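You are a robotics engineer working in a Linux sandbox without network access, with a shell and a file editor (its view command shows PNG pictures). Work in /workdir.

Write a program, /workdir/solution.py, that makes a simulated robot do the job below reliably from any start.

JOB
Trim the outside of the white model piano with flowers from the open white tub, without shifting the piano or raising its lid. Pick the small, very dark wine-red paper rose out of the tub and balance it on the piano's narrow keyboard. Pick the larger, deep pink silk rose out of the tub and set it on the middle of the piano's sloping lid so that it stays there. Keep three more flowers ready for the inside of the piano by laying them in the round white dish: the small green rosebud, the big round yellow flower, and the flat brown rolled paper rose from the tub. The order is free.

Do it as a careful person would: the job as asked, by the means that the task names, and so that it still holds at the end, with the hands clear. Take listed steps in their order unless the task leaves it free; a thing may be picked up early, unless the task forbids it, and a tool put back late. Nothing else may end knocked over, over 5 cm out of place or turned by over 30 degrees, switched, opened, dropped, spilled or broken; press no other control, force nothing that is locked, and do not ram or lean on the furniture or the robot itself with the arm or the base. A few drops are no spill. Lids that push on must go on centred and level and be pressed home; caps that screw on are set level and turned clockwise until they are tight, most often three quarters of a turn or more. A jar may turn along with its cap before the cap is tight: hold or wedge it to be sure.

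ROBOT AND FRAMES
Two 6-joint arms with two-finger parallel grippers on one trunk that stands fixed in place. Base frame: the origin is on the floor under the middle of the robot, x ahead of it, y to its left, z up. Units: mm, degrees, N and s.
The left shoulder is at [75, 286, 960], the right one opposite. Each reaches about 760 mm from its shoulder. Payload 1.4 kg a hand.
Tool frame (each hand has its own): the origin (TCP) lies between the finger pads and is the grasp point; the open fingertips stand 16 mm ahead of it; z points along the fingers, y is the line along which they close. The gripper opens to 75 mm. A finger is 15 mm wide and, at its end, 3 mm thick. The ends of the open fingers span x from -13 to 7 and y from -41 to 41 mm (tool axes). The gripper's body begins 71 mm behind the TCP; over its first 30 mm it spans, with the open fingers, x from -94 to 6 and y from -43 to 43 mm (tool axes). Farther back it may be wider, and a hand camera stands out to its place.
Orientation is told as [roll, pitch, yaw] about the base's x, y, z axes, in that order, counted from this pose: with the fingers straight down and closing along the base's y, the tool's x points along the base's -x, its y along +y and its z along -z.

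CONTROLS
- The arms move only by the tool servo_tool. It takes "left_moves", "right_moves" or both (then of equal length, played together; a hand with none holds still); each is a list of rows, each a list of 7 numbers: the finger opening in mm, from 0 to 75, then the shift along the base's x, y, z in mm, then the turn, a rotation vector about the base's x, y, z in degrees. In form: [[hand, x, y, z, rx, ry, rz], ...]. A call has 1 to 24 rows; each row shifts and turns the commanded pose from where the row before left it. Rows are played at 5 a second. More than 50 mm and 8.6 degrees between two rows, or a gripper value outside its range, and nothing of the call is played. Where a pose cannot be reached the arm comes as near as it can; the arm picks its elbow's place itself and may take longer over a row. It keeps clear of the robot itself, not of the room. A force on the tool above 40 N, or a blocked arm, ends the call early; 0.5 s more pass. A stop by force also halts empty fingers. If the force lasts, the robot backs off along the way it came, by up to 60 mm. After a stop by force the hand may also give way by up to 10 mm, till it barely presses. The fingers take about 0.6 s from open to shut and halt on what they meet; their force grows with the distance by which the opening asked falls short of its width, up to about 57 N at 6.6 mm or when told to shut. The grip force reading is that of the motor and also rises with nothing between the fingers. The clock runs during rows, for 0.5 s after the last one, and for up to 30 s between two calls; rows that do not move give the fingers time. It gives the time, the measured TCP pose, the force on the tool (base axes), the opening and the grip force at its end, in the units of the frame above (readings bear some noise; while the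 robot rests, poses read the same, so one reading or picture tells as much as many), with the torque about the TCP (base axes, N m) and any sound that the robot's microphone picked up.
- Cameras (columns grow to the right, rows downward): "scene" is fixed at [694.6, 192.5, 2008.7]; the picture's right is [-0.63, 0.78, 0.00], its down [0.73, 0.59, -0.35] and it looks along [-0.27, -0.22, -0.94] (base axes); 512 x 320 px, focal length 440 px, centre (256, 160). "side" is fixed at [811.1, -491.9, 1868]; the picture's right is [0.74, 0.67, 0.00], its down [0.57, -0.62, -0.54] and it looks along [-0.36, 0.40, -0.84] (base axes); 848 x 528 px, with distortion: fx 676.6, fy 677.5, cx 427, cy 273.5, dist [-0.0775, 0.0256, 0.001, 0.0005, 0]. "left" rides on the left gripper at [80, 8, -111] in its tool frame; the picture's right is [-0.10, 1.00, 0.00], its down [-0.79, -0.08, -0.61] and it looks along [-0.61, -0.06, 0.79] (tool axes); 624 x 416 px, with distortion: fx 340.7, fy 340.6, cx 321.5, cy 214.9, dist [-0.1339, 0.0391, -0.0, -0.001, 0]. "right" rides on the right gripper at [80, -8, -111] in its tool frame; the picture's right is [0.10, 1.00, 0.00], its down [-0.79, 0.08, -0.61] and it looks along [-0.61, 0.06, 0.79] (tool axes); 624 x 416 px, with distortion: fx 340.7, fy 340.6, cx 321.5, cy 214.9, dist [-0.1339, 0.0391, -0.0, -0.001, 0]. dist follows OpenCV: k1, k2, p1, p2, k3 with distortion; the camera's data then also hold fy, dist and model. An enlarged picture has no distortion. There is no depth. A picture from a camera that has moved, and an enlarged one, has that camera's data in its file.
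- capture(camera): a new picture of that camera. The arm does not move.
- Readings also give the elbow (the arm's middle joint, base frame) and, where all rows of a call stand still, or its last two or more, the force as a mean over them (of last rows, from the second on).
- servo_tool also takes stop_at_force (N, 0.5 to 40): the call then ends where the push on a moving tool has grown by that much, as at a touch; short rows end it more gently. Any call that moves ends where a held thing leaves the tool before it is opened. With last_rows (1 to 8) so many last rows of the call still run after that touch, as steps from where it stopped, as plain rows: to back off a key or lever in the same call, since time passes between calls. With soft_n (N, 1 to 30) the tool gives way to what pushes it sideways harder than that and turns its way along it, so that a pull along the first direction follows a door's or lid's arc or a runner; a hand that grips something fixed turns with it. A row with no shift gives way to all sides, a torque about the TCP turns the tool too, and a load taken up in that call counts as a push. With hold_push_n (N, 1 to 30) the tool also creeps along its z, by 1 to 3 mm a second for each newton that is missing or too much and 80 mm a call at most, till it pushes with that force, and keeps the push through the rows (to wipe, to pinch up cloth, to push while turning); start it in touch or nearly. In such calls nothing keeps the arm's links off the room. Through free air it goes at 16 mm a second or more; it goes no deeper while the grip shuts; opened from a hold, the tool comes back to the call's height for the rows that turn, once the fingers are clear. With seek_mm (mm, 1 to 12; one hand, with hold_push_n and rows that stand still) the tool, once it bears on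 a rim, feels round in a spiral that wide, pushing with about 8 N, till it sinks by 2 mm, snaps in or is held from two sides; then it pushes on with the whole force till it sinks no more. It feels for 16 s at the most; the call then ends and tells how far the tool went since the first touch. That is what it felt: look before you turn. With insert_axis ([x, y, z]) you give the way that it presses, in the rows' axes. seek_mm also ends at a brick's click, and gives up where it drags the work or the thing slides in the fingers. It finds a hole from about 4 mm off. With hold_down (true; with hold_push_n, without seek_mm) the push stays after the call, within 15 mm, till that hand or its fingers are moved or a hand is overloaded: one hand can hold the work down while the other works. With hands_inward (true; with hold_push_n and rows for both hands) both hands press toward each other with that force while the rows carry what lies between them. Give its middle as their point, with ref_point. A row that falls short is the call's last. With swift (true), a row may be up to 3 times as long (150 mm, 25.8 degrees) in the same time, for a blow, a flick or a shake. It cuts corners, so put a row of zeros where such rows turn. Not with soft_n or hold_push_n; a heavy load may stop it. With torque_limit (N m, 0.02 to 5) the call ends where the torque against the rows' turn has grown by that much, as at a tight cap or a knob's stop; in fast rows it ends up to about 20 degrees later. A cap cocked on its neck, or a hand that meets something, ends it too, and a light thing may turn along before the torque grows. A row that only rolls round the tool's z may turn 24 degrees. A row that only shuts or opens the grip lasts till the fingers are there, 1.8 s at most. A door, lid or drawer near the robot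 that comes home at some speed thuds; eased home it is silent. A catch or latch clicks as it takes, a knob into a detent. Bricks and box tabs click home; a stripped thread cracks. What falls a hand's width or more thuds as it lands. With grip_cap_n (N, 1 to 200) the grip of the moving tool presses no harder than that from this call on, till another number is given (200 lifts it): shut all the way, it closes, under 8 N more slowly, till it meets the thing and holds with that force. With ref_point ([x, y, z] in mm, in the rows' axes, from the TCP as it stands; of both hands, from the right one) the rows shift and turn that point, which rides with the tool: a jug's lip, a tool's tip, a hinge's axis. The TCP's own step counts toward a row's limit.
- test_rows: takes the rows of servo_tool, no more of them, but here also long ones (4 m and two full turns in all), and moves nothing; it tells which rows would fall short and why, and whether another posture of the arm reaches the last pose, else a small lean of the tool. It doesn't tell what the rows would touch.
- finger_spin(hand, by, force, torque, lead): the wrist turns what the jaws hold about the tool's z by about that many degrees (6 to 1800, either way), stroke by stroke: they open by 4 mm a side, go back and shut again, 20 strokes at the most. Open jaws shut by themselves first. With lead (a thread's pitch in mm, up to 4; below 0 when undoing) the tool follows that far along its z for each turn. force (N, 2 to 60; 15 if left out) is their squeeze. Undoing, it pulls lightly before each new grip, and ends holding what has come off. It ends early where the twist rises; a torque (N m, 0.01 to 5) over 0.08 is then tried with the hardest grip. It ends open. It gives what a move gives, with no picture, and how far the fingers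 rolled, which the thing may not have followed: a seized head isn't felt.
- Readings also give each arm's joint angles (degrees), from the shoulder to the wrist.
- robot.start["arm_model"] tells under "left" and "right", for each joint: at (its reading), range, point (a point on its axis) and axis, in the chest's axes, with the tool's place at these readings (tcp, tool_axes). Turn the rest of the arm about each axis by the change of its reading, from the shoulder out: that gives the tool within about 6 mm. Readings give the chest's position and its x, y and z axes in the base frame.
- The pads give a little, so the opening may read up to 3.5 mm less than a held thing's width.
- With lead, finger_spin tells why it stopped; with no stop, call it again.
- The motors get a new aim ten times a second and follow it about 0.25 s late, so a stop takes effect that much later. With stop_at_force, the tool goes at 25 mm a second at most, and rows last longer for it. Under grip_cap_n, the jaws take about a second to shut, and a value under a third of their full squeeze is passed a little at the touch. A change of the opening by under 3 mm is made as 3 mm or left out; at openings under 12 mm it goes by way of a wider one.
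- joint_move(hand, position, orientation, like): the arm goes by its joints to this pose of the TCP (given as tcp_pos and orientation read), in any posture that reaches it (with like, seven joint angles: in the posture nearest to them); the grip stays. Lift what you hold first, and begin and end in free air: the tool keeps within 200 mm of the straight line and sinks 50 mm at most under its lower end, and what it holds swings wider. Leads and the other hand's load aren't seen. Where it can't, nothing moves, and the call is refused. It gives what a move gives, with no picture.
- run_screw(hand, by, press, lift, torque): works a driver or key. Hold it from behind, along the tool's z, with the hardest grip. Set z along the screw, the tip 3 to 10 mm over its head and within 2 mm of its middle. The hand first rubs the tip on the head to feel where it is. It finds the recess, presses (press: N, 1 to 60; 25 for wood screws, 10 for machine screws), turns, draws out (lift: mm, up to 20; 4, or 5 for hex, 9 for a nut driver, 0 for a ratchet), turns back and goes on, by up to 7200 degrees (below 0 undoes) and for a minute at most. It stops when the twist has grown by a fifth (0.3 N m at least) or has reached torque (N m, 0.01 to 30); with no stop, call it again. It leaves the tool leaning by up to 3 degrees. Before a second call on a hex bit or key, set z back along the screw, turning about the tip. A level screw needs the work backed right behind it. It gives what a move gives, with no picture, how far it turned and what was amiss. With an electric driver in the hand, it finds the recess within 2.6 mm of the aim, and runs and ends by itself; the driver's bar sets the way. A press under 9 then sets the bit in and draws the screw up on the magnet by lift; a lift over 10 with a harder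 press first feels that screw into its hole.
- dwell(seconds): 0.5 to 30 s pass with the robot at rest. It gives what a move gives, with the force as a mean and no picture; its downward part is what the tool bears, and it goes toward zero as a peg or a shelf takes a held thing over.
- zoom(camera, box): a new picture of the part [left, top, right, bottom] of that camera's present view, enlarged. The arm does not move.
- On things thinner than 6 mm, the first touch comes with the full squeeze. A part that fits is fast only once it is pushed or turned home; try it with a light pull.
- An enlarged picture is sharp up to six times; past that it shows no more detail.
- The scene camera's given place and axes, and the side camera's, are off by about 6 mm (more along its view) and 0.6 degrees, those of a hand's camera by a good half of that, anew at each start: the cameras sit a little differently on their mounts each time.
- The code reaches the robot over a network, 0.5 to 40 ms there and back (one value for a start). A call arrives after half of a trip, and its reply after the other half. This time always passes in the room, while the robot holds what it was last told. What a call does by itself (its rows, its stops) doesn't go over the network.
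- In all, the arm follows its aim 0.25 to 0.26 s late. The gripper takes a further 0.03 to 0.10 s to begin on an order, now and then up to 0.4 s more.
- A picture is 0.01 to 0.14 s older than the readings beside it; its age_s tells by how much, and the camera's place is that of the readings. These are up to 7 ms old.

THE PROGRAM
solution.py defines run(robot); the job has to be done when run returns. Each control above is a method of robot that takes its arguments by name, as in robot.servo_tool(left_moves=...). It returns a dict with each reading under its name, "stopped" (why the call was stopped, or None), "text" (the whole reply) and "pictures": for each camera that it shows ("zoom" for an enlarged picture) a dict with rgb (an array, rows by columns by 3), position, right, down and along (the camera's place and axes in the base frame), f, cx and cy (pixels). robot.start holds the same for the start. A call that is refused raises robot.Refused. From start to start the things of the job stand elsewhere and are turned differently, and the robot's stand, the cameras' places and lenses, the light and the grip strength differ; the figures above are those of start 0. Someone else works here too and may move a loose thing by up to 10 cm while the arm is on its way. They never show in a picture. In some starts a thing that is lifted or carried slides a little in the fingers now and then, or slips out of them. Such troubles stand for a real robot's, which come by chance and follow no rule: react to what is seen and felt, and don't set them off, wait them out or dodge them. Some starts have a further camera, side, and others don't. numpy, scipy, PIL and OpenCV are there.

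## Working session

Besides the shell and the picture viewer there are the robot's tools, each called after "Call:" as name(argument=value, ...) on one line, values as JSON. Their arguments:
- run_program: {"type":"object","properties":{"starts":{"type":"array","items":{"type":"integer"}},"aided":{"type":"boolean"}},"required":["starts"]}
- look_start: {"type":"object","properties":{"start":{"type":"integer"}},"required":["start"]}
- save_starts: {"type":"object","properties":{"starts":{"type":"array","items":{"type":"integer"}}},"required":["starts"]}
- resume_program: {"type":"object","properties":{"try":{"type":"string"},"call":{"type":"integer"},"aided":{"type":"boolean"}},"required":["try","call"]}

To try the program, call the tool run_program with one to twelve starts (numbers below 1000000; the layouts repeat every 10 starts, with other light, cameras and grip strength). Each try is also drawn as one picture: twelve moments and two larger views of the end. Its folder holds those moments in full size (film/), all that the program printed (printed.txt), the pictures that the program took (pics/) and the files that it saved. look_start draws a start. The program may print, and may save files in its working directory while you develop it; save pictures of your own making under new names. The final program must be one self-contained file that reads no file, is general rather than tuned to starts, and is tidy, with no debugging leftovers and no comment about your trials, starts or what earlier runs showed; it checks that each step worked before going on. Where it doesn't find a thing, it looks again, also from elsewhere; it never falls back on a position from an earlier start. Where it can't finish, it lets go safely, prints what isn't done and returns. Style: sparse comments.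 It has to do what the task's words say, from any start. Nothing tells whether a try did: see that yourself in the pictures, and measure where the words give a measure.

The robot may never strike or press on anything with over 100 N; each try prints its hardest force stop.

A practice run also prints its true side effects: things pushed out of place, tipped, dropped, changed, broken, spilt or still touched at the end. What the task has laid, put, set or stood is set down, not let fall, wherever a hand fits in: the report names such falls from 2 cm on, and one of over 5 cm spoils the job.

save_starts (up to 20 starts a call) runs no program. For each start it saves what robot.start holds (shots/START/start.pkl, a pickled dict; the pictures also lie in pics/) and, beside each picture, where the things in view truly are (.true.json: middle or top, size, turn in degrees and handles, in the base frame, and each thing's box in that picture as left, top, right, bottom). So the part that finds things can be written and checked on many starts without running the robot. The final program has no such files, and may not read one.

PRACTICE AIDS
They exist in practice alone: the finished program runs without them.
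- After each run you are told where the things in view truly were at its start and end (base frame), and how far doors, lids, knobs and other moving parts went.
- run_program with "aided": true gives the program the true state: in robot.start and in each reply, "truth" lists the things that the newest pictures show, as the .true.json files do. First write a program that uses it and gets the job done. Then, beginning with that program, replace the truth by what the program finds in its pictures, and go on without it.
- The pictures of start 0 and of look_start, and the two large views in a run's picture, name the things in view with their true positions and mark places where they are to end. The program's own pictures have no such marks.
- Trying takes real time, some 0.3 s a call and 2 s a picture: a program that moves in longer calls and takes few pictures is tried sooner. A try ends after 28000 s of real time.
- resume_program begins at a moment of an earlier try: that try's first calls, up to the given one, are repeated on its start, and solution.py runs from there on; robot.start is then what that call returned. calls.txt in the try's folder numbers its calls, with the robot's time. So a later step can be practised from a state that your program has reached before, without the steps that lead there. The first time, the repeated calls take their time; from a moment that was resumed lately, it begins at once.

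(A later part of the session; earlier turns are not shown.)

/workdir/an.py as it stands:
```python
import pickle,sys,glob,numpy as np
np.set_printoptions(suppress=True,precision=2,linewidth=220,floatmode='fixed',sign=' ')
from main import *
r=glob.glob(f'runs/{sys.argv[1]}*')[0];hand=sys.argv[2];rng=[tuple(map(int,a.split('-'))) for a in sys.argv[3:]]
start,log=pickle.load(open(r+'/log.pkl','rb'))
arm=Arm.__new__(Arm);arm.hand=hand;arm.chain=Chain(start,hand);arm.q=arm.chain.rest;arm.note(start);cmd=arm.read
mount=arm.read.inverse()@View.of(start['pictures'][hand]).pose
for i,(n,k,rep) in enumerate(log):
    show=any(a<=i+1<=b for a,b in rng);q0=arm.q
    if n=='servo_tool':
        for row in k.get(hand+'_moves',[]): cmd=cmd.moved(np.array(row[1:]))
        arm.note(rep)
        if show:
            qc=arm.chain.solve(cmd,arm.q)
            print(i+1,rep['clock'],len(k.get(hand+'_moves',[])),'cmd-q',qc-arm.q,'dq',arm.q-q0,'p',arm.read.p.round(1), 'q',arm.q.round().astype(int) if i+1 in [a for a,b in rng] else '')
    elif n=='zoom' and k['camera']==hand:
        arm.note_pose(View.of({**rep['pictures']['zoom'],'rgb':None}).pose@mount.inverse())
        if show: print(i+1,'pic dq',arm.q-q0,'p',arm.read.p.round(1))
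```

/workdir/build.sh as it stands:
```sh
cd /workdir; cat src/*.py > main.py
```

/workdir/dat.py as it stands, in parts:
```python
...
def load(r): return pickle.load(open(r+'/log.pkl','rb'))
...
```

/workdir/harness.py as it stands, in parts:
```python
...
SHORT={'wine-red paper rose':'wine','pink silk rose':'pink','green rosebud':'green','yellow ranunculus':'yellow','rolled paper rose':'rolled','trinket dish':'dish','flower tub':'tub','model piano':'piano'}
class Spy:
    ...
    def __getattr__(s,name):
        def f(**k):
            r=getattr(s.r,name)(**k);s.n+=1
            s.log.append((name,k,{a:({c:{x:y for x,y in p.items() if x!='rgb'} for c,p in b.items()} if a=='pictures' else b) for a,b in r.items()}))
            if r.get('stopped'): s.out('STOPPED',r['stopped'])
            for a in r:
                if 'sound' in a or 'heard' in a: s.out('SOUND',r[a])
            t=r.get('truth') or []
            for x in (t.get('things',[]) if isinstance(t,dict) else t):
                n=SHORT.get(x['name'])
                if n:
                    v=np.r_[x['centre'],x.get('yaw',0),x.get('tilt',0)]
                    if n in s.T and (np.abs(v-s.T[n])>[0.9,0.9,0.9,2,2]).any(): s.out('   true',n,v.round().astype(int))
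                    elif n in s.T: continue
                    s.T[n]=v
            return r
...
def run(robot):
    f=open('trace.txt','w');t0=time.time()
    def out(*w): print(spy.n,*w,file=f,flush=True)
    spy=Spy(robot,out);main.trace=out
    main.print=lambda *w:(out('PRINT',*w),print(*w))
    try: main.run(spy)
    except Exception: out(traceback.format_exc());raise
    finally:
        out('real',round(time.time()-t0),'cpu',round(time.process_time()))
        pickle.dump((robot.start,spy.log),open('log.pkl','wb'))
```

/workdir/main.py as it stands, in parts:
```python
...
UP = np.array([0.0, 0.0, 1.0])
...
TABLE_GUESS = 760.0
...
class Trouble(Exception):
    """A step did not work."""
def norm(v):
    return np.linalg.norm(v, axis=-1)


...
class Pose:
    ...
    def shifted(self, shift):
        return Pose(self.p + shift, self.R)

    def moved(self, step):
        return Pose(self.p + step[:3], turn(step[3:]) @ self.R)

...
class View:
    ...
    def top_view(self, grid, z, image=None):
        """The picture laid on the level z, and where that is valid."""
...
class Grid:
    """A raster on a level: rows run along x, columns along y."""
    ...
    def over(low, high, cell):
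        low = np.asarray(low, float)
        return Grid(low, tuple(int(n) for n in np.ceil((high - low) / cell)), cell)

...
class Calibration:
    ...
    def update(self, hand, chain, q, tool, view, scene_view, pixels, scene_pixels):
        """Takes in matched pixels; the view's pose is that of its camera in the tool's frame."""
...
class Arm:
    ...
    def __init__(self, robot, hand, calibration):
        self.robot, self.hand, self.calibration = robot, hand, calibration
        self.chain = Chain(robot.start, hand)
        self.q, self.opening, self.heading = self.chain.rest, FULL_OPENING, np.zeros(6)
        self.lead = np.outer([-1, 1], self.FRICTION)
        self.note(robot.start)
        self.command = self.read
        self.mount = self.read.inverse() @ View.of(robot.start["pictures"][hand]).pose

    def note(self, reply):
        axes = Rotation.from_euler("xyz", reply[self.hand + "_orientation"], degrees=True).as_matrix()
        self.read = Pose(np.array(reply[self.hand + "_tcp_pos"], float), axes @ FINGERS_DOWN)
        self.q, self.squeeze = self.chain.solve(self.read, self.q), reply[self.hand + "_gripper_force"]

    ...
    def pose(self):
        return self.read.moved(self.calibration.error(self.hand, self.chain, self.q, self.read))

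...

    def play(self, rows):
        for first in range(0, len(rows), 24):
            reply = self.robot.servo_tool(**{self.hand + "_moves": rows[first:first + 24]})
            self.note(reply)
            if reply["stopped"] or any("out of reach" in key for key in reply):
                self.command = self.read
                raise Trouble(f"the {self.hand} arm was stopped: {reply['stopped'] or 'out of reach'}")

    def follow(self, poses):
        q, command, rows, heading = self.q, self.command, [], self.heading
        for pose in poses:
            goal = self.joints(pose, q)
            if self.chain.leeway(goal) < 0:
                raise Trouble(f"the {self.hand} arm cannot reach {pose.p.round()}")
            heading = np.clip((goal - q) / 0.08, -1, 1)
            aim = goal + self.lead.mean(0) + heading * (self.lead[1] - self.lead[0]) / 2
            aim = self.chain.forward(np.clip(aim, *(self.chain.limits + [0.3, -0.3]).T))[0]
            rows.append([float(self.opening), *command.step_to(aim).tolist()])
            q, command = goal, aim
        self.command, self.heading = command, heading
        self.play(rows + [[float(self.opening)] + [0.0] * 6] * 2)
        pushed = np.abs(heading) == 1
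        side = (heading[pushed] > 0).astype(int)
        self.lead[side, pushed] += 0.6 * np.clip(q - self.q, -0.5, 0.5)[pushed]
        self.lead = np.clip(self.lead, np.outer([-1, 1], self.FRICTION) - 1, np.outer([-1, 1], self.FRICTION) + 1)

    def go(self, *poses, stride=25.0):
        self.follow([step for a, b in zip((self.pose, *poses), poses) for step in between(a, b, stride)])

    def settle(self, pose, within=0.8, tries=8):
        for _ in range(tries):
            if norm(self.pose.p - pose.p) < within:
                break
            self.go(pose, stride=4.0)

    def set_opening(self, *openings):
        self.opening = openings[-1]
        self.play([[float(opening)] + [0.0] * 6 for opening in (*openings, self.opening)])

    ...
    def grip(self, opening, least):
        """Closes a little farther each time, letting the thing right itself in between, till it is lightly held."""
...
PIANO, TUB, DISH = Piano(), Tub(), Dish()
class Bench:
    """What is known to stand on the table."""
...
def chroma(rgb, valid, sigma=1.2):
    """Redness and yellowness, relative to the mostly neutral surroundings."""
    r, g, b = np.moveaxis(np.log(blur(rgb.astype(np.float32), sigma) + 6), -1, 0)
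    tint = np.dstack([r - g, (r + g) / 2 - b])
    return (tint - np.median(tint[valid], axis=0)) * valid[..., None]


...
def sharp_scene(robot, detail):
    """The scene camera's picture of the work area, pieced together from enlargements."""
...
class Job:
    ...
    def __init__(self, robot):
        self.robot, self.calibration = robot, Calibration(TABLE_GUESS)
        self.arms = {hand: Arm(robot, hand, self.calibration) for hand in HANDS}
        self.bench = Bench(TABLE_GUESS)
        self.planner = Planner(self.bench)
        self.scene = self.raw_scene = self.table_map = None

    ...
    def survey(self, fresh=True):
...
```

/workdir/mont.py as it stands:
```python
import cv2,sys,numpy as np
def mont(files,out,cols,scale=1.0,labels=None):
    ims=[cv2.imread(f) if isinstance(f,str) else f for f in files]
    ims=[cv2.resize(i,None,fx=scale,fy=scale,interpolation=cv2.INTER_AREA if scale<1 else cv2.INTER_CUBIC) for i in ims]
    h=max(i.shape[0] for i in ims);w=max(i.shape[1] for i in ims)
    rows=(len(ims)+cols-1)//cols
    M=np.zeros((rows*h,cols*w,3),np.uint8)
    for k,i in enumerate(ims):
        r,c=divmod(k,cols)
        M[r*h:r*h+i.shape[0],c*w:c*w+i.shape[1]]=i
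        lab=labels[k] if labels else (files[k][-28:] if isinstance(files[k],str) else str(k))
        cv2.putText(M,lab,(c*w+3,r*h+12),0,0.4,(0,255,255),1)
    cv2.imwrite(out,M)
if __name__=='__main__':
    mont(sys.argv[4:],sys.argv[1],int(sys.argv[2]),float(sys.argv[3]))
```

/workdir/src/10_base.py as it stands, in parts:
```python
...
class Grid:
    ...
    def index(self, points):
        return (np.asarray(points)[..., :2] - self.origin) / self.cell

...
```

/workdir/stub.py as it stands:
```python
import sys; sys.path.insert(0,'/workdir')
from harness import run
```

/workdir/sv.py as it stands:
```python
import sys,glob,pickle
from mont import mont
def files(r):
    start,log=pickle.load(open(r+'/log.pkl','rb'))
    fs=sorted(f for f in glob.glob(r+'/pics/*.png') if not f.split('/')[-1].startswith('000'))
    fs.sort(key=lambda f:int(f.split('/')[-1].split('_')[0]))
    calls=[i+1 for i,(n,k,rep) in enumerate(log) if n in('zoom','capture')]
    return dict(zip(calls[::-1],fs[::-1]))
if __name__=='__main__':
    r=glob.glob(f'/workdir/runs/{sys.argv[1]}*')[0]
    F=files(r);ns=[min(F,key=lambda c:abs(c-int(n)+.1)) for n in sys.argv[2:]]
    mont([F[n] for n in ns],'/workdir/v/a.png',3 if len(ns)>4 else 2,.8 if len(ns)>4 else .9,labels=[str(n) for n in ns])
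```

```bash
cd /workdir && grep -v "^[0-9]* pick 35" runs/022_start2/trace.txt | awk 'NR<=45' | cut -c1-130; echo ....; grep -n "PLAN" runs/022_start2/trace.txt | cut -c1-120; tail -48 runs/022_start2/trace.txt | cut -c1-130
```

```text
32 mount [  77.8   -6.  -110.5]
45 mount [  79.8    9.2 -107. ]
45 PLAN pink silk rose left (35, 0) 57 bite 6.0 10.5 7.6 [579.8 131.7 875.5]
50 pick 75 off [ 0.1 -0.2  0. ] miss [ 0.3 -0.5  0.1]
50   check tub 0.46 0.77 [ 5.  -2.1  0. ]
64 pick 14 off [-0.1  0.8 -1.6] miss [0. 0. 0.]
74 pick 0 off [ 0.4 -0.  -1.2] miss [0. 0. 0.]
76 STOPPED stopped in row 3 (left hand): the held thing left the tool; the commanded pose is now the measured one
76    true pink [ 510 -101  778  -90    0]
78 PRINT the left arm was stopped: stopped in row 3 (left hand): the held thing left the tool; the commanded pose is now the measu
90 PLAN pink silk rose left (35, 0) 57 bite 6.0 10.5 7.5 [579.7 131.7 875.5]
95 pick 75 off [ 1.2 -0.9 -2.5] miss [ 1.3 -0.1  0.3]
95   check tub 0.47 0.61 [-0.7 -2.   0. ]
103 pick 14 off [-0.1 -1.1 -0.8] miss [0. 0. 0.]
111 pick 0 off [-0.1 -1.   1.1] miss [0. 0. 0.]
113 grip 43 0.4
114 STOPPED stopped in row 3 (left hand): the held thing left the tool; the commanded pose is now the measured one
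116 PRINT the left arm was stopped: stopped in row 3 (left hand): the held thing left the tool; the commanded pose is now the meas
128 PLAN pink silk rose left (40, 0) 57 bite 6.0 10.7 7.5 [579.7 131.6 875.5]
133 pick 55 off [-0.3  1.  -0.3] miss [ 0.6 -0.4  0.1]
133   check tub 0.58 0.54 [ 4.6 -2.2  0. ]
144 pick 14 off [-0.5  0.  -1.2] miss [0. 0. 0.]
149 pick 0 off [-0.5  0.6 -1. ] miss [0. 0. 0.]
154 STOPPED stopped in row 3 (left hand): the held thing left the tool; the commanded pose is now the measured one
154    true pink [ 510 -100  778  -90    0]
156 PRINT the left arm was stopped: stopped in row 3 (left hand): the held thing left the tool; the commanded pose is now the meas
168 PLAN rolled paper rose right (10, -6) 39 bite 1.0 9.4 9.4 [ 322.6 -143.5  770.3]
173 pick 55 off [-1.2 -2.   2.5] miss [0. 0. 0.]
173   check tub 0.48 0.79 [ 0.2 -3.8  0. ]
186    true rolled [ 581 -127  771  -90    0]
193 pick 14 off [-6.5 -2.2 -9.1] miss [0. 0. 0.]
194    true pink [ 511 -100  778  -90    0]
194    true rolled [ 582 -126  771  -90    0]
203 pick 0 off [-3.8 -1.2 -3.3] miss [0. 0. 0.]
212    true rolled [ 580 -126  771  -89    0]
212 grip 23 0.0
213    true rolled [ 581 -126  771  -89    0]
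213 grip 21 7.4
216 held [-2.5 -0.  12.5] 21
217    true rolled [ 326 -145  806  -96    1]
218   slide [10.4 -3.4  7. ] 0.33 drop 18.1 squeeze 7.2
218   check dish 0.59 1.0 [ 0.  -0.4  0. ]
219    true rolled [ 331 -141  814  -96    1]
220    true rolled [ 328 -142  809  -96    0]
220 place 35.0 off [-1.9 -1.  -1.9]
....
3:45 PLAN pink silk rose left (35, 0) 57 bite 6.0 10.5 7.6 [579.8 131.7 875.5]
12:90 PLAN pink silk rose left (35, 0) 57 bite 6.0 10.5 7.5 [579.7 131.7 875.5]
21:128 PLAN pink silk rose left (40, 0) 57 bite 6.0 10.7 7.5 [579.7 131.6 875.5]
30:168 PLAN rolled paper rose right (10, -6) 39 bite 1.0 9.4 9.4 [ 322.6 -143.5  770.3]
64:245 PLAN green rosebud right (0, 0) 43 bite 6.0 4.7 12.0 [ 304.7 -120.   770.3]
73:279 PLAN green rosebud right (0, 0) 43 bite 6.0 4.8 12.0 [ 304.7 -119.9  770.3]
87:316 PLAN green rosebud right (0, 0) 43 bite 6.0 4.8 12.0 [ 304.7 -119.9  770.3]
98:354 PLAN yellow flower right (0, 0) 57 bite 7.0 7.4 10.8 [ 337.7 -117.   770.3]
110:399 PLAN yellow flower right (0, 0) 57 bite 7.0 7.3 10.8 [ 337.7 -116.9  770.3]
125:433 PLAN yellow flower right (0, 0) 57 bite 7.0 7.3 10.8 [ 337.7 -117.   770.3]
135:469 PLAN wine-red paper rose right (35, 0) 37 bite 5.0 6.3 6.5 [471.   44.1 823.3]
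146:501 PLAN wine-red paper rose right (35, 0) 37 bite 5.0 6.5 6.6 [471.   44.1 823.3]
156:539 PLAN wine-red paper rose right (40, 0) 39 bite 5.0 7.0 6.6 [471.   44.1 823.3]
487 STOPPED stopped in row 3 (right hand): the held thing left the tool; the commanded pose is now the measured one
487    true wine [583 -73 777 -85  20]
488    true wine [583 -69 775 -82   9]
489    true wine [581 -70 775 -78   0]
489 PRINT the right arm was stopped: stopped in row 3 (right hand): the held thing left the tool; the commanded pose is now the me
501 PLAN wine-red paper rose right (35, 0) 37 bite 5.0 6.5 6.6 [471.   44.1 823.3]
506 pick 35 off [0.8 0.2 1.7] miss [0.6 2.6 0.1]
506   check tub 0.35 0.67 [-0.7  1.9  0. ]
516 pick 35 off [-1.5 -0.2 -1.7] miss [ 0.   2.1 -0.1]
520 pick 14 off [-0.2  0.3  1.4] miss [0.4 2.2 0.1]
524 pick 0 off [-0.2  0.3 -0.1] miss [0. 0. 0.]
525 STOPPED stopped in row 3 (right hand): the held thing left the tool; the commanded pose is now the measured one
525    true wine [584 -66 776 -83  32]
526    true wine [578 -68 775 -91   0]
527 PRINT the right arm was stopped: stopped in row 3 (right hand): the held thing left the tool; the commanded pose is now the me
539 PLAN wine-red paper rose right (40, 0) 39 bite 5.0 7.0 6.6 [471.   44.1 823.3]
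544 pick 35 off [ 0.8 -0.2 -1.6] miss [0.8 1.8 0.2]
544   check tub 0.36 0.57 [1.1 2.3 0. ]
547 pick 35 off [-0.4 -0.4 -0. ] miss [-0.2  1.5 -0.1]
552 pick 14 off [-0.1  0.1 -0.1] miss [-1.3  2.3 -0.8]
559 pick 0 off [-0.1  0.  -0.7] miss [0. 0. 0.]
560    true wine [579 -68 775 -92   3]
560    true tub [ 531 -100  789  -90    0]
560 grip 24 2.5
563 held [-1.1 -0.  10.5] 24
564    true wine [ 467   43  866 -116    3]
565   slide [ -5.4 -10.7  -3. ] 0.2 drop -6.3 squeeze 2.2
565   check piano 0.23 0.43 [-5.6 -1.3  0. ]
565 keys [ 0.6 -0.8  0.1] 0.91
566    true wine [ 468   41  866 -116    3]
566 place 35.0 off [-0.6  1.7 -0.8]
567   slide [ -6.5 -12.2  -3.6] 0.19 drop -7.7 squeeze 2.8
567 keys [ 0.8 -0.9  0.7] 0.9
568    true wine [ 470   38  846 -117    3]
569    true wine [ 472   39  848 -117    3]
569 place 15 off [-0.2  0.9  1.1]
570   slide [-9.8  3.  -6.5] 0.21 drop -12.3 squeeze 2.7
571    true wine [ 475   43  838 -116    3]
571 place 5 off [-0.1 -1.1 -0.3]
572   slide [  0.5 -12.5   1. ] 0.22 drop 1.2 squeeze 2.6
573    true wine [ 477   44  836 -113    8]
574    true wine [ 478   44  836 -113    8]
577 place 0 off [0.9 0.5 1.2]
578    true wine [ 479   46  834 -110   17]
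579    true wine [ 479   45  834 -111   20]
580 left at [-0.8  0.7 -0.7]
592 PRINT not done: ['pink silk rose', 'rolled paper rose', 'green rosebud', 'yellow flower']
592 real 629 cpu 111
```

```bash
cd /workdir && python3 - <<'E'
s=open('an.py').read()
s=s.replace("arm.note(rep)\n","arm.note(rep)\n        if rep['stopped'] and hand+'_moves' in k: cmd=arm.read\n")
s=s[:s.index("    elif n=='zoom'")]
open('an.py','w').write(s)
E
python3 an.py 022 right 170-211; sed -n 45,63p runs/022_start2/trace.txt | cut -c1-120
```

```text
170 227.1 24 cmd-q [ 0.06  1.58 -2.02  1.51 -0.80 -0.41] dq [ 60.56  49.59 -35.87 -31.09 -10.60 -36.51] p [ 541.10 -161.10  863.90] q [ 17  45  68  49  80 -51]
171 228.7 5 cmd-q [ 0.01  2.59 -3.87  2.93 -0.99 -0.88] dq [  2.31  13.18 -19.76   5.15  -1.82 -10.00] p [ 585.00 -123.50  847.60] q 
172 229.8 3 cmd-q [-0.23  2.62 -3.63  2.62 -0.80 -0.78] dq [-0.30  0.27 -0.54  0.60 -0.49 -0.40] p [ 585.10 -125.10  847.40] q 
174 231.8 5 cmd-q [ 0.11  3.26 -5.58  3.37  0.11  0.01] dq [  2.41   8.76 -11.80   8.08   7.59   1.70] p [ 581.40 -125.00  822.40] q 
175 233.1 4 cmd-q [-0.04  3.39 -6.44  3.87 -0.64 -0.52] dq [-0.00  0.15  0.62 -0.38 -0.32 -0.52] p [ 580.20 -124.70  818.10] q 
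176 234.7 5 cmd-q [-0.05  2.19 -2.94  2.00 -0.15  0.09] dq [ 0.01  1.43 -3.58  1.88  0.20  0.22] p [ 583.50 -123.90  821.70] q 
177 235.8 3 cmd-q [-0.06  2.07 -4.81  2.73 -0.64 -0.32] dq [ 0.04  0.12  1.89 -0.74 -0.13  0.05] p [ 578.50 -125.00  811.60] q 
178 237.5 6 cmd-q [-0.08  2.64 -5.04  2.86 -0.29 -0.27] dq [-0.04 -0.57  0.23 -0.12  0.14 -0.08] p [ 579.80 -125.40  815.90] q 
179 239.1 5 cmd-q [-0.05  2.87 -5.34  2.97 -0.43 -0.19] dq [ 0.00 -0.23  0.30 -0.12 -0.08  0.02] p [ 579.50 -125.20  816.60] q 
180 240.6 5 cmd-q [-0.04  2.81 -4.66  2.80 -0.31 -0.28] dq [-0.02  0.07 -0.69  0.18  0.03  0.05] p [ 581.40 -124.70  819.30] q 
181 242.0 4 cmd-q [-0.04  2.82 -4.88  3.01 -0.41 -0.42] dq [ 0.02 -0.01  0.22 -0.22  0.01  0.02] p [ 581.30 -124.50  818.40] q 
182 243.3 4 cmd-q [-0.08  2.65 -5.29  3.09 -0.48 -0.39] dq [ 0.01  0.17  0.41 -0.08  0.05 -0.08] p [ 579.70 -125.20  814.90] q 
184 245.0 4 cmd-q [-0.02  1.76 -3.39  2.43 -0.30  0.02] dq [ 0.39  1.81  0.82 -4.37  0.22  0.24] p [ 587.80 -118.60  796.60] q 
185 246.5 5 cmd-q [-0.16  1.73 -4.54  2.56 -0.48 -0.14] dq [-0.17 -0.69  1.14  1.29 -0.23 -0.33] p [ 580.40 -122.70  796.50] q 
186 248.1 5 cmd-q [-0.12  2.30 -3.83  2.20 -0.25 -0.03] dq [ 0.08  0.14 -0.70  0.36  0.18  0.39] p [ 581.20 -122.00  798.50] q 
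187 249.4 4 cmd-q [-0.14  2.17 -2.36  1.46 -0.51 -0.41] dq [-0.04  0.13 -1.47  0.74 -0.18 -0.31] p [ 584.10 -120.80  804.10] q 
188 250.6 3 cmd-q [-0.14  1.88 -2.90  1.73 -0.10  0.07] dq [ 0.04  0.29  0.54 -0.96  0.24  0.23] p [ 584.90 -120.70  799.40] q 
189 251.9 4 cmd-q [-0.15  1.92 -4.29  2.48 -0.65 -0.25] dq [-0.04 -0.03  1.39 -0.07 -0.19 -0.22] p [ 579.60 -122.70  792.80] q 
190 253.7 6 cmd-q [-0.08  2.24 -4.65  2.57 -0.29 -0.10] dq [-0.04 -0.38  0.36 -0.08  0.09  0.17] p [ 579.50 -123.30  794.60] q 
191 255.4 6 cmd-q [-0.08  2.63 -4.48  2.61 -0.50 -0.38] dq [ 0.02 -0.33 -0.17 -0.04  0.09  0.09] p [ 581.20 -122.70  798.50] q 
192 257.0 5 cmd-q [-0.13  2.60 -5.30  3.22 -0.66 -0.43] dq [ 0.05  0.02  0.81 -0.61 -0.03 -0.08] p [ 580.00 -122.60  794.60] q 
194 258.6 4 cmd-q [-0.11  2.31 -3.39  1.28 -0.50 -0.21] dq [-0.14  0.48  0.96 -2.29 -0.10  0.01] p [ 583.90 -122.20  786.60] q 
195 259.9 4 cmd-q [-0.06  2.74 -4.28  3.02 -0.34 -0.23] dq [ 0.08 -0.43  0.89 -0.63  0.10 -0.01] p [ 583.60 -121.80  786.60] q 
196 261.3 4 cmd-q [-0.17  2.81 -4.34  2.80 -0.61 -0.31] dq [ 0.03 -0.07  0.06  0.22  0.01  0.09] p [ 582.50 -121.90  786.80] q 
197 262.6 4 cmd-q [-0.18  2.77 -4.15  2.57 -0.59 -0.49] dq [-0.02  0.04 -0.19  0.24 -0.06 -0.02] p [ 582.30 -122.00  787.20] q 
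198 264.0 4 cmd-q [-0.14  2.37 -3.45  2.26 -0.44 -0.42] dq [-0.02  0.40 -0.70  0.30 -0.00 -0.02] p [ 583.10 -121.90  786.80] q 
199 265.3 4 cmd-q [-0.14  2.41 -3.65  2.41 -0.41 -0.30] dq [ 0.02 -0.04  0.20 -0.15 -0.02 -0.07] p [ 582.90 -121.70  786.30] q 
200 266.6 4 cmd-q [-0.18  2.34 -3.29  1.99 -0.42 -0.22] dq [ 0.01  0.07 -0.37  0.42  0.06  0.08] p [ 582.60 -121.90  787.20] q 
201 268.0 4 cmd-q [-0.19  2.33 -3.49  2.29 -0.63 -0.40] dq [ 0.00  0.01  0.20 -0.30  0.05  0.01] p [ 582.90 -121.90  786.30] q 
202 269.3 4 cmd-q [-0.22  2.36 -3.47  2.15 -0.70 -0.35] dq [ 0.03 -0.04 -0.01  0.14 -0.07 -0.07] p [ 582.40 -121.60  786.60] q 
204 270.9 4 cmd-q [-0.26  2.55 -3.99  2.63 -0.69 -0.25] dq [-0.00 -0.23  0.59 -0.44  0.05  0.01] p [ 582.30 -121.80  786.10] q 
205 272.3 4 cmd-q [-0.17  2.56 -3.93  2.66 -0.65 -0.31] dq [-0.09 -0.00 -0.06 -0.03 -0.17  0.05] p [ 582.80 -122.00  786.40] q 
206 273.6 4 cmd-q [-0.17  2.83 -4.47  2.88 -0.30 -0.39] dq [ 0.09 -0.27  0.54 -0.22  0.08 -0.03] p [ 581.90 -121.70  786.40] q 
207 275.0 4 cmd-q [-0.19  2.86 -4.42  2.72 -0.47 -0.35] dq [-0.06 -0.03 -0.05  0.16 -0.04  0.03] p [ 581.70 -122.30  786.80] q 
208 276.3 4 cmd-q [-0.17  3.01 -4.79  3.09 -0.45 -0.37] dq [ 0.05 -0.16  0.37 -0.38  0.09 -0.04] p [ 582.00 -122.00  786.70] q 
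209 277.7 4 cmd-q [-0.23  3.00 -4.79  3.02 -0.64 -0.29] dq [ 0.01  0.02 -0.00  0.07 -0.05  0.00] p [ 581.60 -121.90  786.50] q 
210 279.0 4 cmd-q [-0.22  2.47 -3.74  2.30 -0.51 -0.34] dq [-0.02  0.54 -1.05  0.73  0.00  0.05] p [ 581.80 -122.00  786.30] q 
211 280.4 4 cmd-q [-0.18  2.45 -3.72  2.28 -0.51 -0.42] dq [-0.02  0.01 -0.02  0.01 -0.01 -0.02] p [ 581.90 -122.20  786.30] q 
218   slide [10.4 -3.4  7. ] 0.33 drop 18.1 squeeze 7.2
218   check dish 0.59 1.0 [ 0.  -0.4  0. ]
219    true rolled [ 331 -141  814  -96    1]
220    true rolled [ 328 -142  809  -96    0]
220 place 35.0 off [-1.9 -1.  -1.9]
221   slide [10.4 -3.4  7. ] 0.32 drop 17.9 squeeze 7.9
222    true rolled [ 328 -142  789  -96    0]
223    true rolled [ 329 -140  791  -96    1]
223 place 15 off [-0.1  0.6  1.3]
224   slide [11.4  3.3  7.3] 0.38 drop 20.1 squeeze 7.2
225    true rolled [ 330 -140  782  -96    1]
225 place 5 off [-0.4 -0.   0.3]
226   slide [ 1.3 -4.1  1.1] 0.34 drop 1.7 squeeze 7.4
227    true rolled [ 329 -141  776  -96    1]
228    true rolled [ 331 -140  776  -96    1]
229    true rolled [ 328 -141  776  -96    0]
230    true rolled [ 329 -141  776  -96    0]
230 place 0 off [-0.9  0.4  0.2]
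233 left at [-0.2 -0.5 -0.3]
```

```bash
cd /workdir && sed -i "s/ and hand+'_moves' in k: cmd=arm.read/: cmd=arm.read/" an.py && python3 an.py 022 right 174-182 | cut -c1-140; python3 sv.py 022 216 218 563 565 572 580
```

```text
174 231.8 5 cmd-q [ 0.26  1.11 -1.52  0.85  0.51  0.24] dq [  2.41   8.76 -11.80   8.08   7.59   1.70] p [ 581.40 -125.00  822.40] q [ 21  6
175 233.1 4 cmd-q [ 0.11  1.20 -2.30  1.30 -0.25 -0.28] dq [-0.00  0.15  0.62 -0.38 -0.32 -0.52] p [ 580.20 -124.70  818.10] q 
176 234.7 5 cmd-q [ 0.10  0.00  1.22 -0.56  0.25  0.32] dq [ 0.01  1.43 -3.58  1.88  0.20  0.22] p [ 583.50 -123.90  821.70] q 
177 235.8 3 cmd-q [ 0.09 -0.13 -0.65  0.16 -0.25 -0.09] dq [ 0.04  0.12  1.89 -0.74 -0.13  0.05] p [ 578.50 -125.00  811.60] q 
178 237.5 6 cmd-q [ 0.07  0.44 -0.86  0.28  0.11 -0.05] dq [-0.04 -0.57  0.23 -0.12  0.14 -0.08] p [ 579.80 -125.40  815.90] q 
179 239.1 5 cmd-q [ 0.10  0.68 -1.18  0.41 -0.04  0.04] dq [ 0.00 -0.23  0.30 -0.12 -0.08  0.02] p [ 579.50 -125.20  816.60] q 
180 240.6 5 cmd-q [ 0.11  0.61 -0.47  0.22  0.09 -0.05] dq [-0.02  0.07 -0.69  0.18  0.03  0.05] p [ 581.40 -124.70  819.30] q 
181 242.0 4 cmd-q [ 0.11  0.61 -0.69  0.43 -0.02 -0.19] dq [ 0.02 -0.01  0.22 -0.22  0.01  0.02] p [ 581.30 -124.50  818.40] q 
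182 243.3 4 cmd-q [ 0.07  0.46 -1.12  0.52 -0.09 -0.17] dq [ 0.01  0.17  0.41 -0.08  0.05 -0.08] p [ 579.70 -125.20  814.90] q 
```

View /workdir/v/a.png

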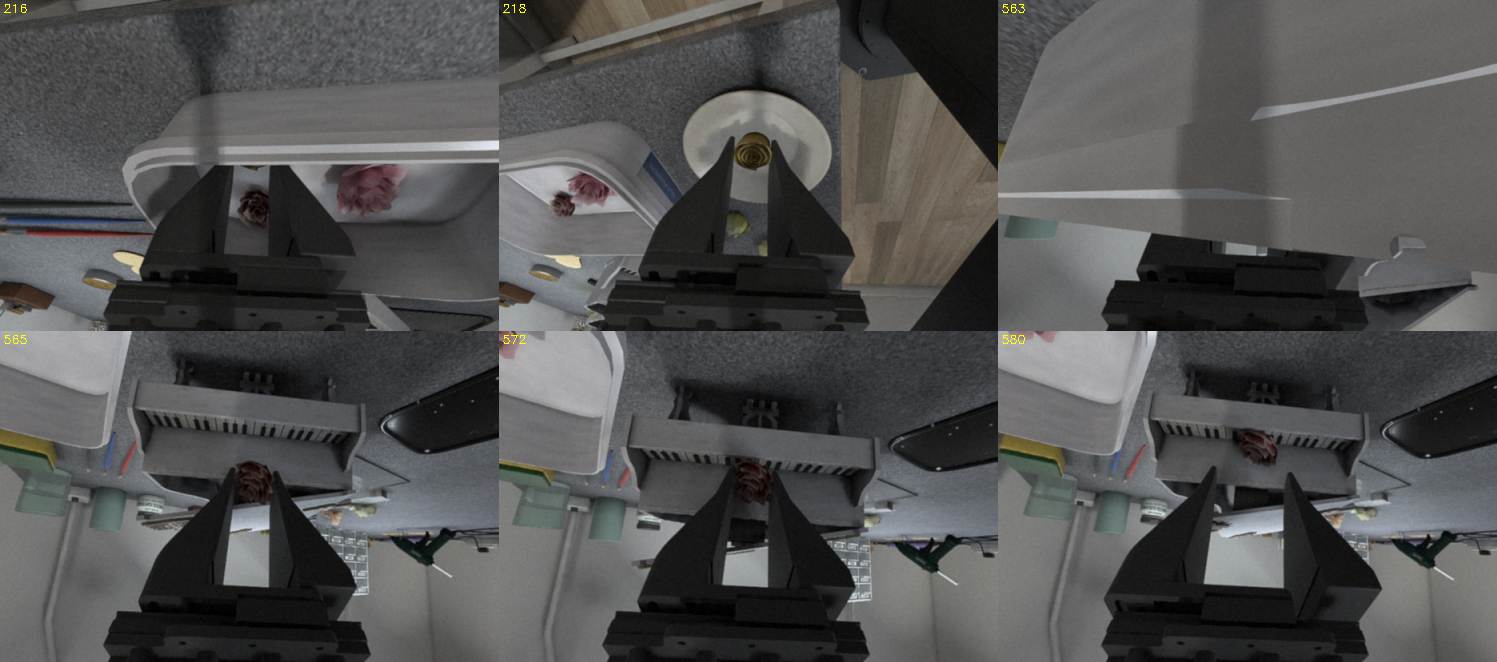

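```bash
cd /workdir && python3 - <<'E'
p='src/40_arm.py';s=open(p).read()
i=s.index("    def play(self");j=s.index("    def follow(")
s=s[:i]+'''    def play(self, rows):
        """Returns why the rows were cut short, if they were; that resets the commands of both arms."""
        for first in range(0, len(rows), 24):
            reply = self.robot.servo_tool(**{self.hand + "_moves": rows[first:first + 24]})
            self.note(reply)
            if reply["stopped"]:
                for arm in (self, self.other):
                    arm.note(reply)
                    arm.command = arm.read
                return reply["stopped"]
        return None

'''+s[j:]
s=s.replace('''        self.play(rows + [[float(self.opening)] + [0.0] * 6] * 2)
''','''        stopped = self.play(rows + [[float(self.opening)] + [0.0] * 6] * 2)
        if stopped:
            raise Trouble(f"the {self.hand} arm was {stopped}")
''')
s=s.replace("self.command = self.read\n        self.mount","self.command, self.other = self.read, None\n        self.mount")
open(p,'w').write(s)
p='src/70_job.py';s=open(p).read()
s=s.replace('''        self.bench = Bench(TABLE_GUESS)
''','''        self.arms["left"].other, self.arms["right"].other = self.arms["right"], self.arms["left"]
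        self.bench = Bench(TABLE_GUESS)
''',1)
open(p,'w').write(s)
E
sh build.sh
python3 - <<'E'
import pickle,glob
for r in glob.glob('/workdir/runs/*/log.pkl'):
    try: start,log=pickle.load(open(r,'rb'))
    except Exception as e: continue
    for i,x in enumerate(log):
        rep=x[-1]
        if isinstance(rep,dict):
            for k in rep:
                if 'reach' in k: print(r,i,k,rep[k],rep['stopped']);break
E
cat > revive.py <<'E'
import pickle,glob,numpy as np
import main
from main import *
np.set_printoptions(suppress=True,precision=1,linewidth=200)
main.trace=lambda *w:None
class Fake:
    def __init__(s,robot,start): s.r=robot;s.start=start;s.last={}
    def __getattr__(s,n):
        def f(**k):
            s.last=getattr(s.r,n)(**k);return s.last
        return f
    def true(s,name):
        for x in s.last.get('truth',[]):
            if name in x['name']: return np.r_[x['centre'],x['yaw'],x['tilt']]
def revive(robot,run,call):
    start,log=pickle.load(open(glob.glob(f'/workdir/runs/{run}*')[0]+'/log.pkl','rb'))
    f=Fake(robot,start);job=Job(f)
    for n,k,rep in log[:call]:
        if n=='servo_tool':
            for h,a in job.arms.items():
                for row in k.get(h+'_moves',[]): a.command=a.command.moved(np.array(row[1:]));a.opening=row[0]
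                a.note(rep)
                if rep['stopped']: a.command=a.read
    return job,f
E
cat > solution.py <<'E'
import sys; sys.path.insert(0,'/workdir')
from revive import *
def run(robot):
    job,f=revive(robot,'022',572);a=job.arms['right']
    Y=np.array([.866,.5,0]);X=np.array([.5,-.866,0]);K=np.array([483,47,821.])
    def tr():
        t=f.true('wine');d=t[:3]-K;return f'X{d@X:.0f} Y{d@Y-12.75:.0f} z{d[2]:.0f} yaw{t[3]:.0f} tilt{t[4]:.0f}'
    a.set_opening(24);base=a.pose;print(tr())
    for dy in (7,3.5):
        a.go(base.shifted(Y*dy+UP*2),stride=3);a.settle(base.shifted(Y*dy+UP*2),.7)
        for dz in (0,-1.5,-3,-4.5,-6):
            p=base.shifted(Y*dy+UP*dz);a.go(p,stride=2);a.settle(p,.7,3)
            print(dy,dz,a.pose.p-p.p,tr(),a.squeeze)
        a.set_opening(27);print('27',tr());a.set_opening(30);print('30',tr());a.set_opening(36);a.set_opening(36);print('open',tr())
        print(a.grip(30,16),a.opening,tr())
        a.go(base.shifted(Y*dy+UP*2),stride=3)
E
```

```text
(no output)
```

Call:
resume_program(try="022_start2", call=572, aided=true)

```text
start 2: the program ran to its end; ended at 788 s after 62 calls; force stops 0; side effects: spare flower is still touched; picture: runs/023_start2/film.png
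truly, at the start (base frame, mm): wine-red paper rose middle [584.0, -74.0, 775.0], turned -90.0 degrees; piano keyboard top [483.0, 47.0, 821.0], turned -60.0 degrees; pink silk rose middle [510.0, -100.0, 778.0], turned -90.0 degrees; piano lid top top [591.0, 135.0, 873.0], turned -60.0 degrees; green rosebud middle [385.0, -13.0, 773.0], turned 98.0 degrees; trinket dish middle [334.0, -121.0, 772.0], turned -122.0 degrees; yellow ranunculus middle [355.0, 51.0, 775.0], turned 101.0 degrees; rolled paper rose middle [584.0, -127.0, 771.0], turned -90.0 degrees; tall support block middle [520.0, 68.0, 853.0], turned -60.0 degrees; black tub lid middle [380.0, 260.0, 762.0], turned -90.0 degrees; piano lid middle [564.0, 113.0, 873.0], turned to 11.9 degrees (shut 12.0, open 96.0); flower tub middle [530.0, -100.0, 789.0], turned -90.0 degrees; model piano middle [570.0, 100.0, 808.0], turned -60.0 degrees; tall support block middle [625.0, 129.0, 853.0], turned -60.0 degrees; glass mixing mat middle [613.0, 318.0, 762.0], turned -90.0 degrees
truly, at the end (base frame, mm): wine-red paper rose middle [482.0, 46.0, 843.0], turned -121.0 degrees; piano keyboard top [484.0, 47.0, 821.0], turned -60.0 degrees; pink silk rose middle [511.0, -100.0, 778.0], turned -90.0 degrees; piano lid top top [592.0, 135.0, 872.0], turned -60.0 degrees; green rosebud middle [382.0, -11.0, 773.0], turned 97.0 degrees; trinket dish middle [334.0, -121.0, 772.0], turned -122.0 degrees; yellow ranunculus middle [357.0, 51.0, 775.0], turned 102.0 degrees; rolled paper rose middle [329.0, -141.0, 776.0], turned -96.0 degrees; tall support block middle [521.0, 68.0, 853.0], turned -60.0 degrees; model piano middle [571.0, 100.0, 808.0], turned -60.0 degrees; piano lid middle [565.0, 113.0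, 873.0], turned to 11.9 degrees (shut 12.0, open 96.0); flower tub middle [531.0, -100.0, 789.0], turned -90.0 degrees; tall support block middle [626.0, 129.0, 853.0], turned -60.0 degrees; black tub lid middle [380.0, 260.0, 762.0], turned -90.0 degrees; wooden plaque middle [350.0, 600.0, 766.0], turned -90.0 degrees; large wooden heart middle [759.0, 90.0, 761.0], turned -85.0 degrees
truly, parts that move: piano lid turns from 12 (shut) to 96 (open) degrees: 11.9 at the start, 11.9 to 11.9 on the way, 11.9 at the end
X-1 Y-22 z17 yaw-116 tilt3
7 0 [ 0.1  0.4 -0.4] X-1 Y-14 z16 yaw-116 tilt4 3.0
7 -1.5 [0.3 0.2 0. ] X-1 Y-14 z16 yaw-117 tilt4 2.5
7 -3 [-0.3 -0.5  0.3] X-1 Y-16 z14 yaw-116 tilt4 2.4
7 -4.5 [0.4 0.2 0.4] X-1 Y-14 z13 yaw-116 tilt5 2.6
7 -6 [0.8 0.  1. ] X-1 Y-14 z14 yaw-113 tilt10 2.5
27 X0 Y-14 z13 yaw-116 tilt2
30 X0 Y-14 z12 yaw-119 tilt4
open X0 Y-14 z12 yaw-120 tilt5
True 25 X2 Y-14 z12 yaw-121 tilt5
3.5 0 [-0.1 -0.9 -0.1] X1 Y-18 z20 yaw-120 tilt5 1.1
3.5 -1.5 [-0.2 -1.  -0.7] X1 Y-18 z17 yaw-121 tilt5 1.6
3.5 -3 [ 0.1  0.4 -0.1] X1 Y-17 z18 yaw-121 tilt5 1.1
3.5 -4.5 [0.9 0.1 0.4] X1 Y-17 z16 yaw-121 tilt4 1.6
3.5 -6 [ 0.3 -0.   0.4] X1 Y-18 z15 yaw-121 tilt4 1.7
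27 X0 Y-16 z13 yaw-120 tilt7
30 X0 Y-16 z13 yaw-120 tilt7
open X0 Y-16 z13 yaw-120 tilt7
True 23 X1 Y-15 z13 yaw-121 tilt6
```

```bash
cd /workdir && cp stub.py solution.py && cat > rp.py <<'E'
import pickle,glob,cv2,numpy as np
import main
from main import *
from sv import files
from mont import mont
np.set_printoptions(suppress=True,precision=1,linewidth=200)
def bgr(x): return np.ascontiguousarray(np.clip(x,0,255).astype('u1')[...,::-1])
class Replay:
    class Refused(Exception): pass
    def __init__(s,run,at=0):
        s.dir=glob.glob(f'/workdir/runs/{run}*')[0];s.start,s.log=pickle.load(open(s.dir+'/log.pkl','rb'));s.F=files(s.dir);s.n=at
    def reply(s,n):
        r=dict(s.log[n-1][2])
        if n in s.F: r['pictures']={c:{**p,'rgb':cv2.imread(s.F[n])[...,::-1].copy()} for c,p in r['pictures'].items()}
        return r
    def __getattr__(s,name):
        def f(**k):
            s.n+=1;assert s.log[s.n-1][0]==name,(s.n,name,s.log[s.n-1][0]);return s.reply(s.n)
        return f
    def captures(s): return [i+1 for i,x in enumerate(s.log) if x[0]=='capture']
    def job(s):
        j=Job(s);d=pickle.load(open(s.dir+'/job.pkl','rb'));j.calibration.__dict__.update(d['cal']);j.bench.table=j.calibration.table
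        for h,a in j.arms.items(): a.mount=d['mount'][h]
        return j
    def scene(s,j,call):
        s.n=call-1;j.scene=j.calibration.scene(sharp_scene(s,0.62 if call==s.captures()[0] else 0.9));return j.scene
E
python3 - <<'E'
s=open('/workdir/harness.py').read()
s=s.replace('''    def out(*w): print(spy.n,*w,file=f,flush=True)
''','''    def out(*w):
        if w[0]=='@':
            n=[v for k,v in SHORT.items() if k.split()[0]==w[1].split()[0]][0]
            if n not in spy.N: return
            w=('  @',n,'true-est',spy.N[n][:3]-w[2],'tilt',int(spy.N[n][4]),*w[3:])
        print(spy.n,*w,file=f,flush=True)
    jobs=[];init=main.Job.__init__
    def hook(j,r): jobs.append(j);init(j,r)
    main.Job.__init__=hook
''')
s=s.replace("s.T={};","s.T={};s.N={};")
s=s.replace("                    if n in s.T and (np.abs(v-s.T[n])>[0.9,0.9,0.9,2,2]).any()","                    s.N[n]=v\n                    if n in s.T and (np.abs(v-s.T[n])>[0.9,0.9,0.9,2,2]).any()")
s+='''        main.Job.__init__=init
        j=jobs[0];pickle.dump(dict(cal=j.calibration.__dict__,mount={h:a.mount for h,a in j.arms.items()}),open('job.pkl','wb'))
'''
open('/workdir/harness.py','w').write(s)
E
python3 - <<'E'
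import sys;sys.path.insert(0,'/workdir')
from rp import *
R=Replay('022');j=Job(R);j.calibration.state[6]=2
j.bench.table=762
print(R.captures())
R.scene(j,R.captures()[0]);j.survey(False);print({k.name:f.middle for k,f in j.bench.flowers.items()})
S=R.scene(j,R.captures()[-1]);j.survey(False);print({k.name:f.middle for k,f in j.bench.flowers.items()},j.bench.places[DISH].p)
g=Grid.over([250,-220],np.array([680,200]),0.6);im,v=S.top_view(g,775);cv2.imwrite('/workdir/v/a.png',bgr(im[::-1,::-1]))
t=chroma(im,v)
for p in ([329,-141],[357,51],[382,-11],[350,-100]):
    i=np.int32(g.index(np.array(p)+j.bench.places[DISH].p[:2]-[334,-121]));m=t[i[0]-10:i[0]+10,i[1]-10:i[1]+10].mean((0,1));print(p,np.degrees(np.arctan2(m[1],m[0])).round(),norm(m).round(2))
E
```

```text
[3, 81, 119, 159, 236, 270, 307, 345, 390, 424, 460, 492, 530, 583]
{'yellow flower': array([350.9,  48.5, 776.5]), 'pink silk rose': array([ 507.6, -101.7,  780. ]), 'wine-red paper rose': array([580.3, -74.4, 776.5]), 'green rosebud': array([381.4, -16.2, 775. ]), 'rolled paper rose': array([ 581.7, -129.5,  772.5])}
{'yellow flower': array([353.2,  48.4, 776.5]), 'pink silk rose': array([ 508.6, -101.9,  780. ]), 'wine-red paper rose': array([475.4,  43.5, 834.5]), 'green rosebud': array([378.1, -14.2, 775. ])} [ 331.5 -125.2  762. ]
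[329, -141] 70.0 0.3
[357, 51] 74.0 0.44
[382, -11] 89.0 0.26
[350, -100] 76.0 0.07
```

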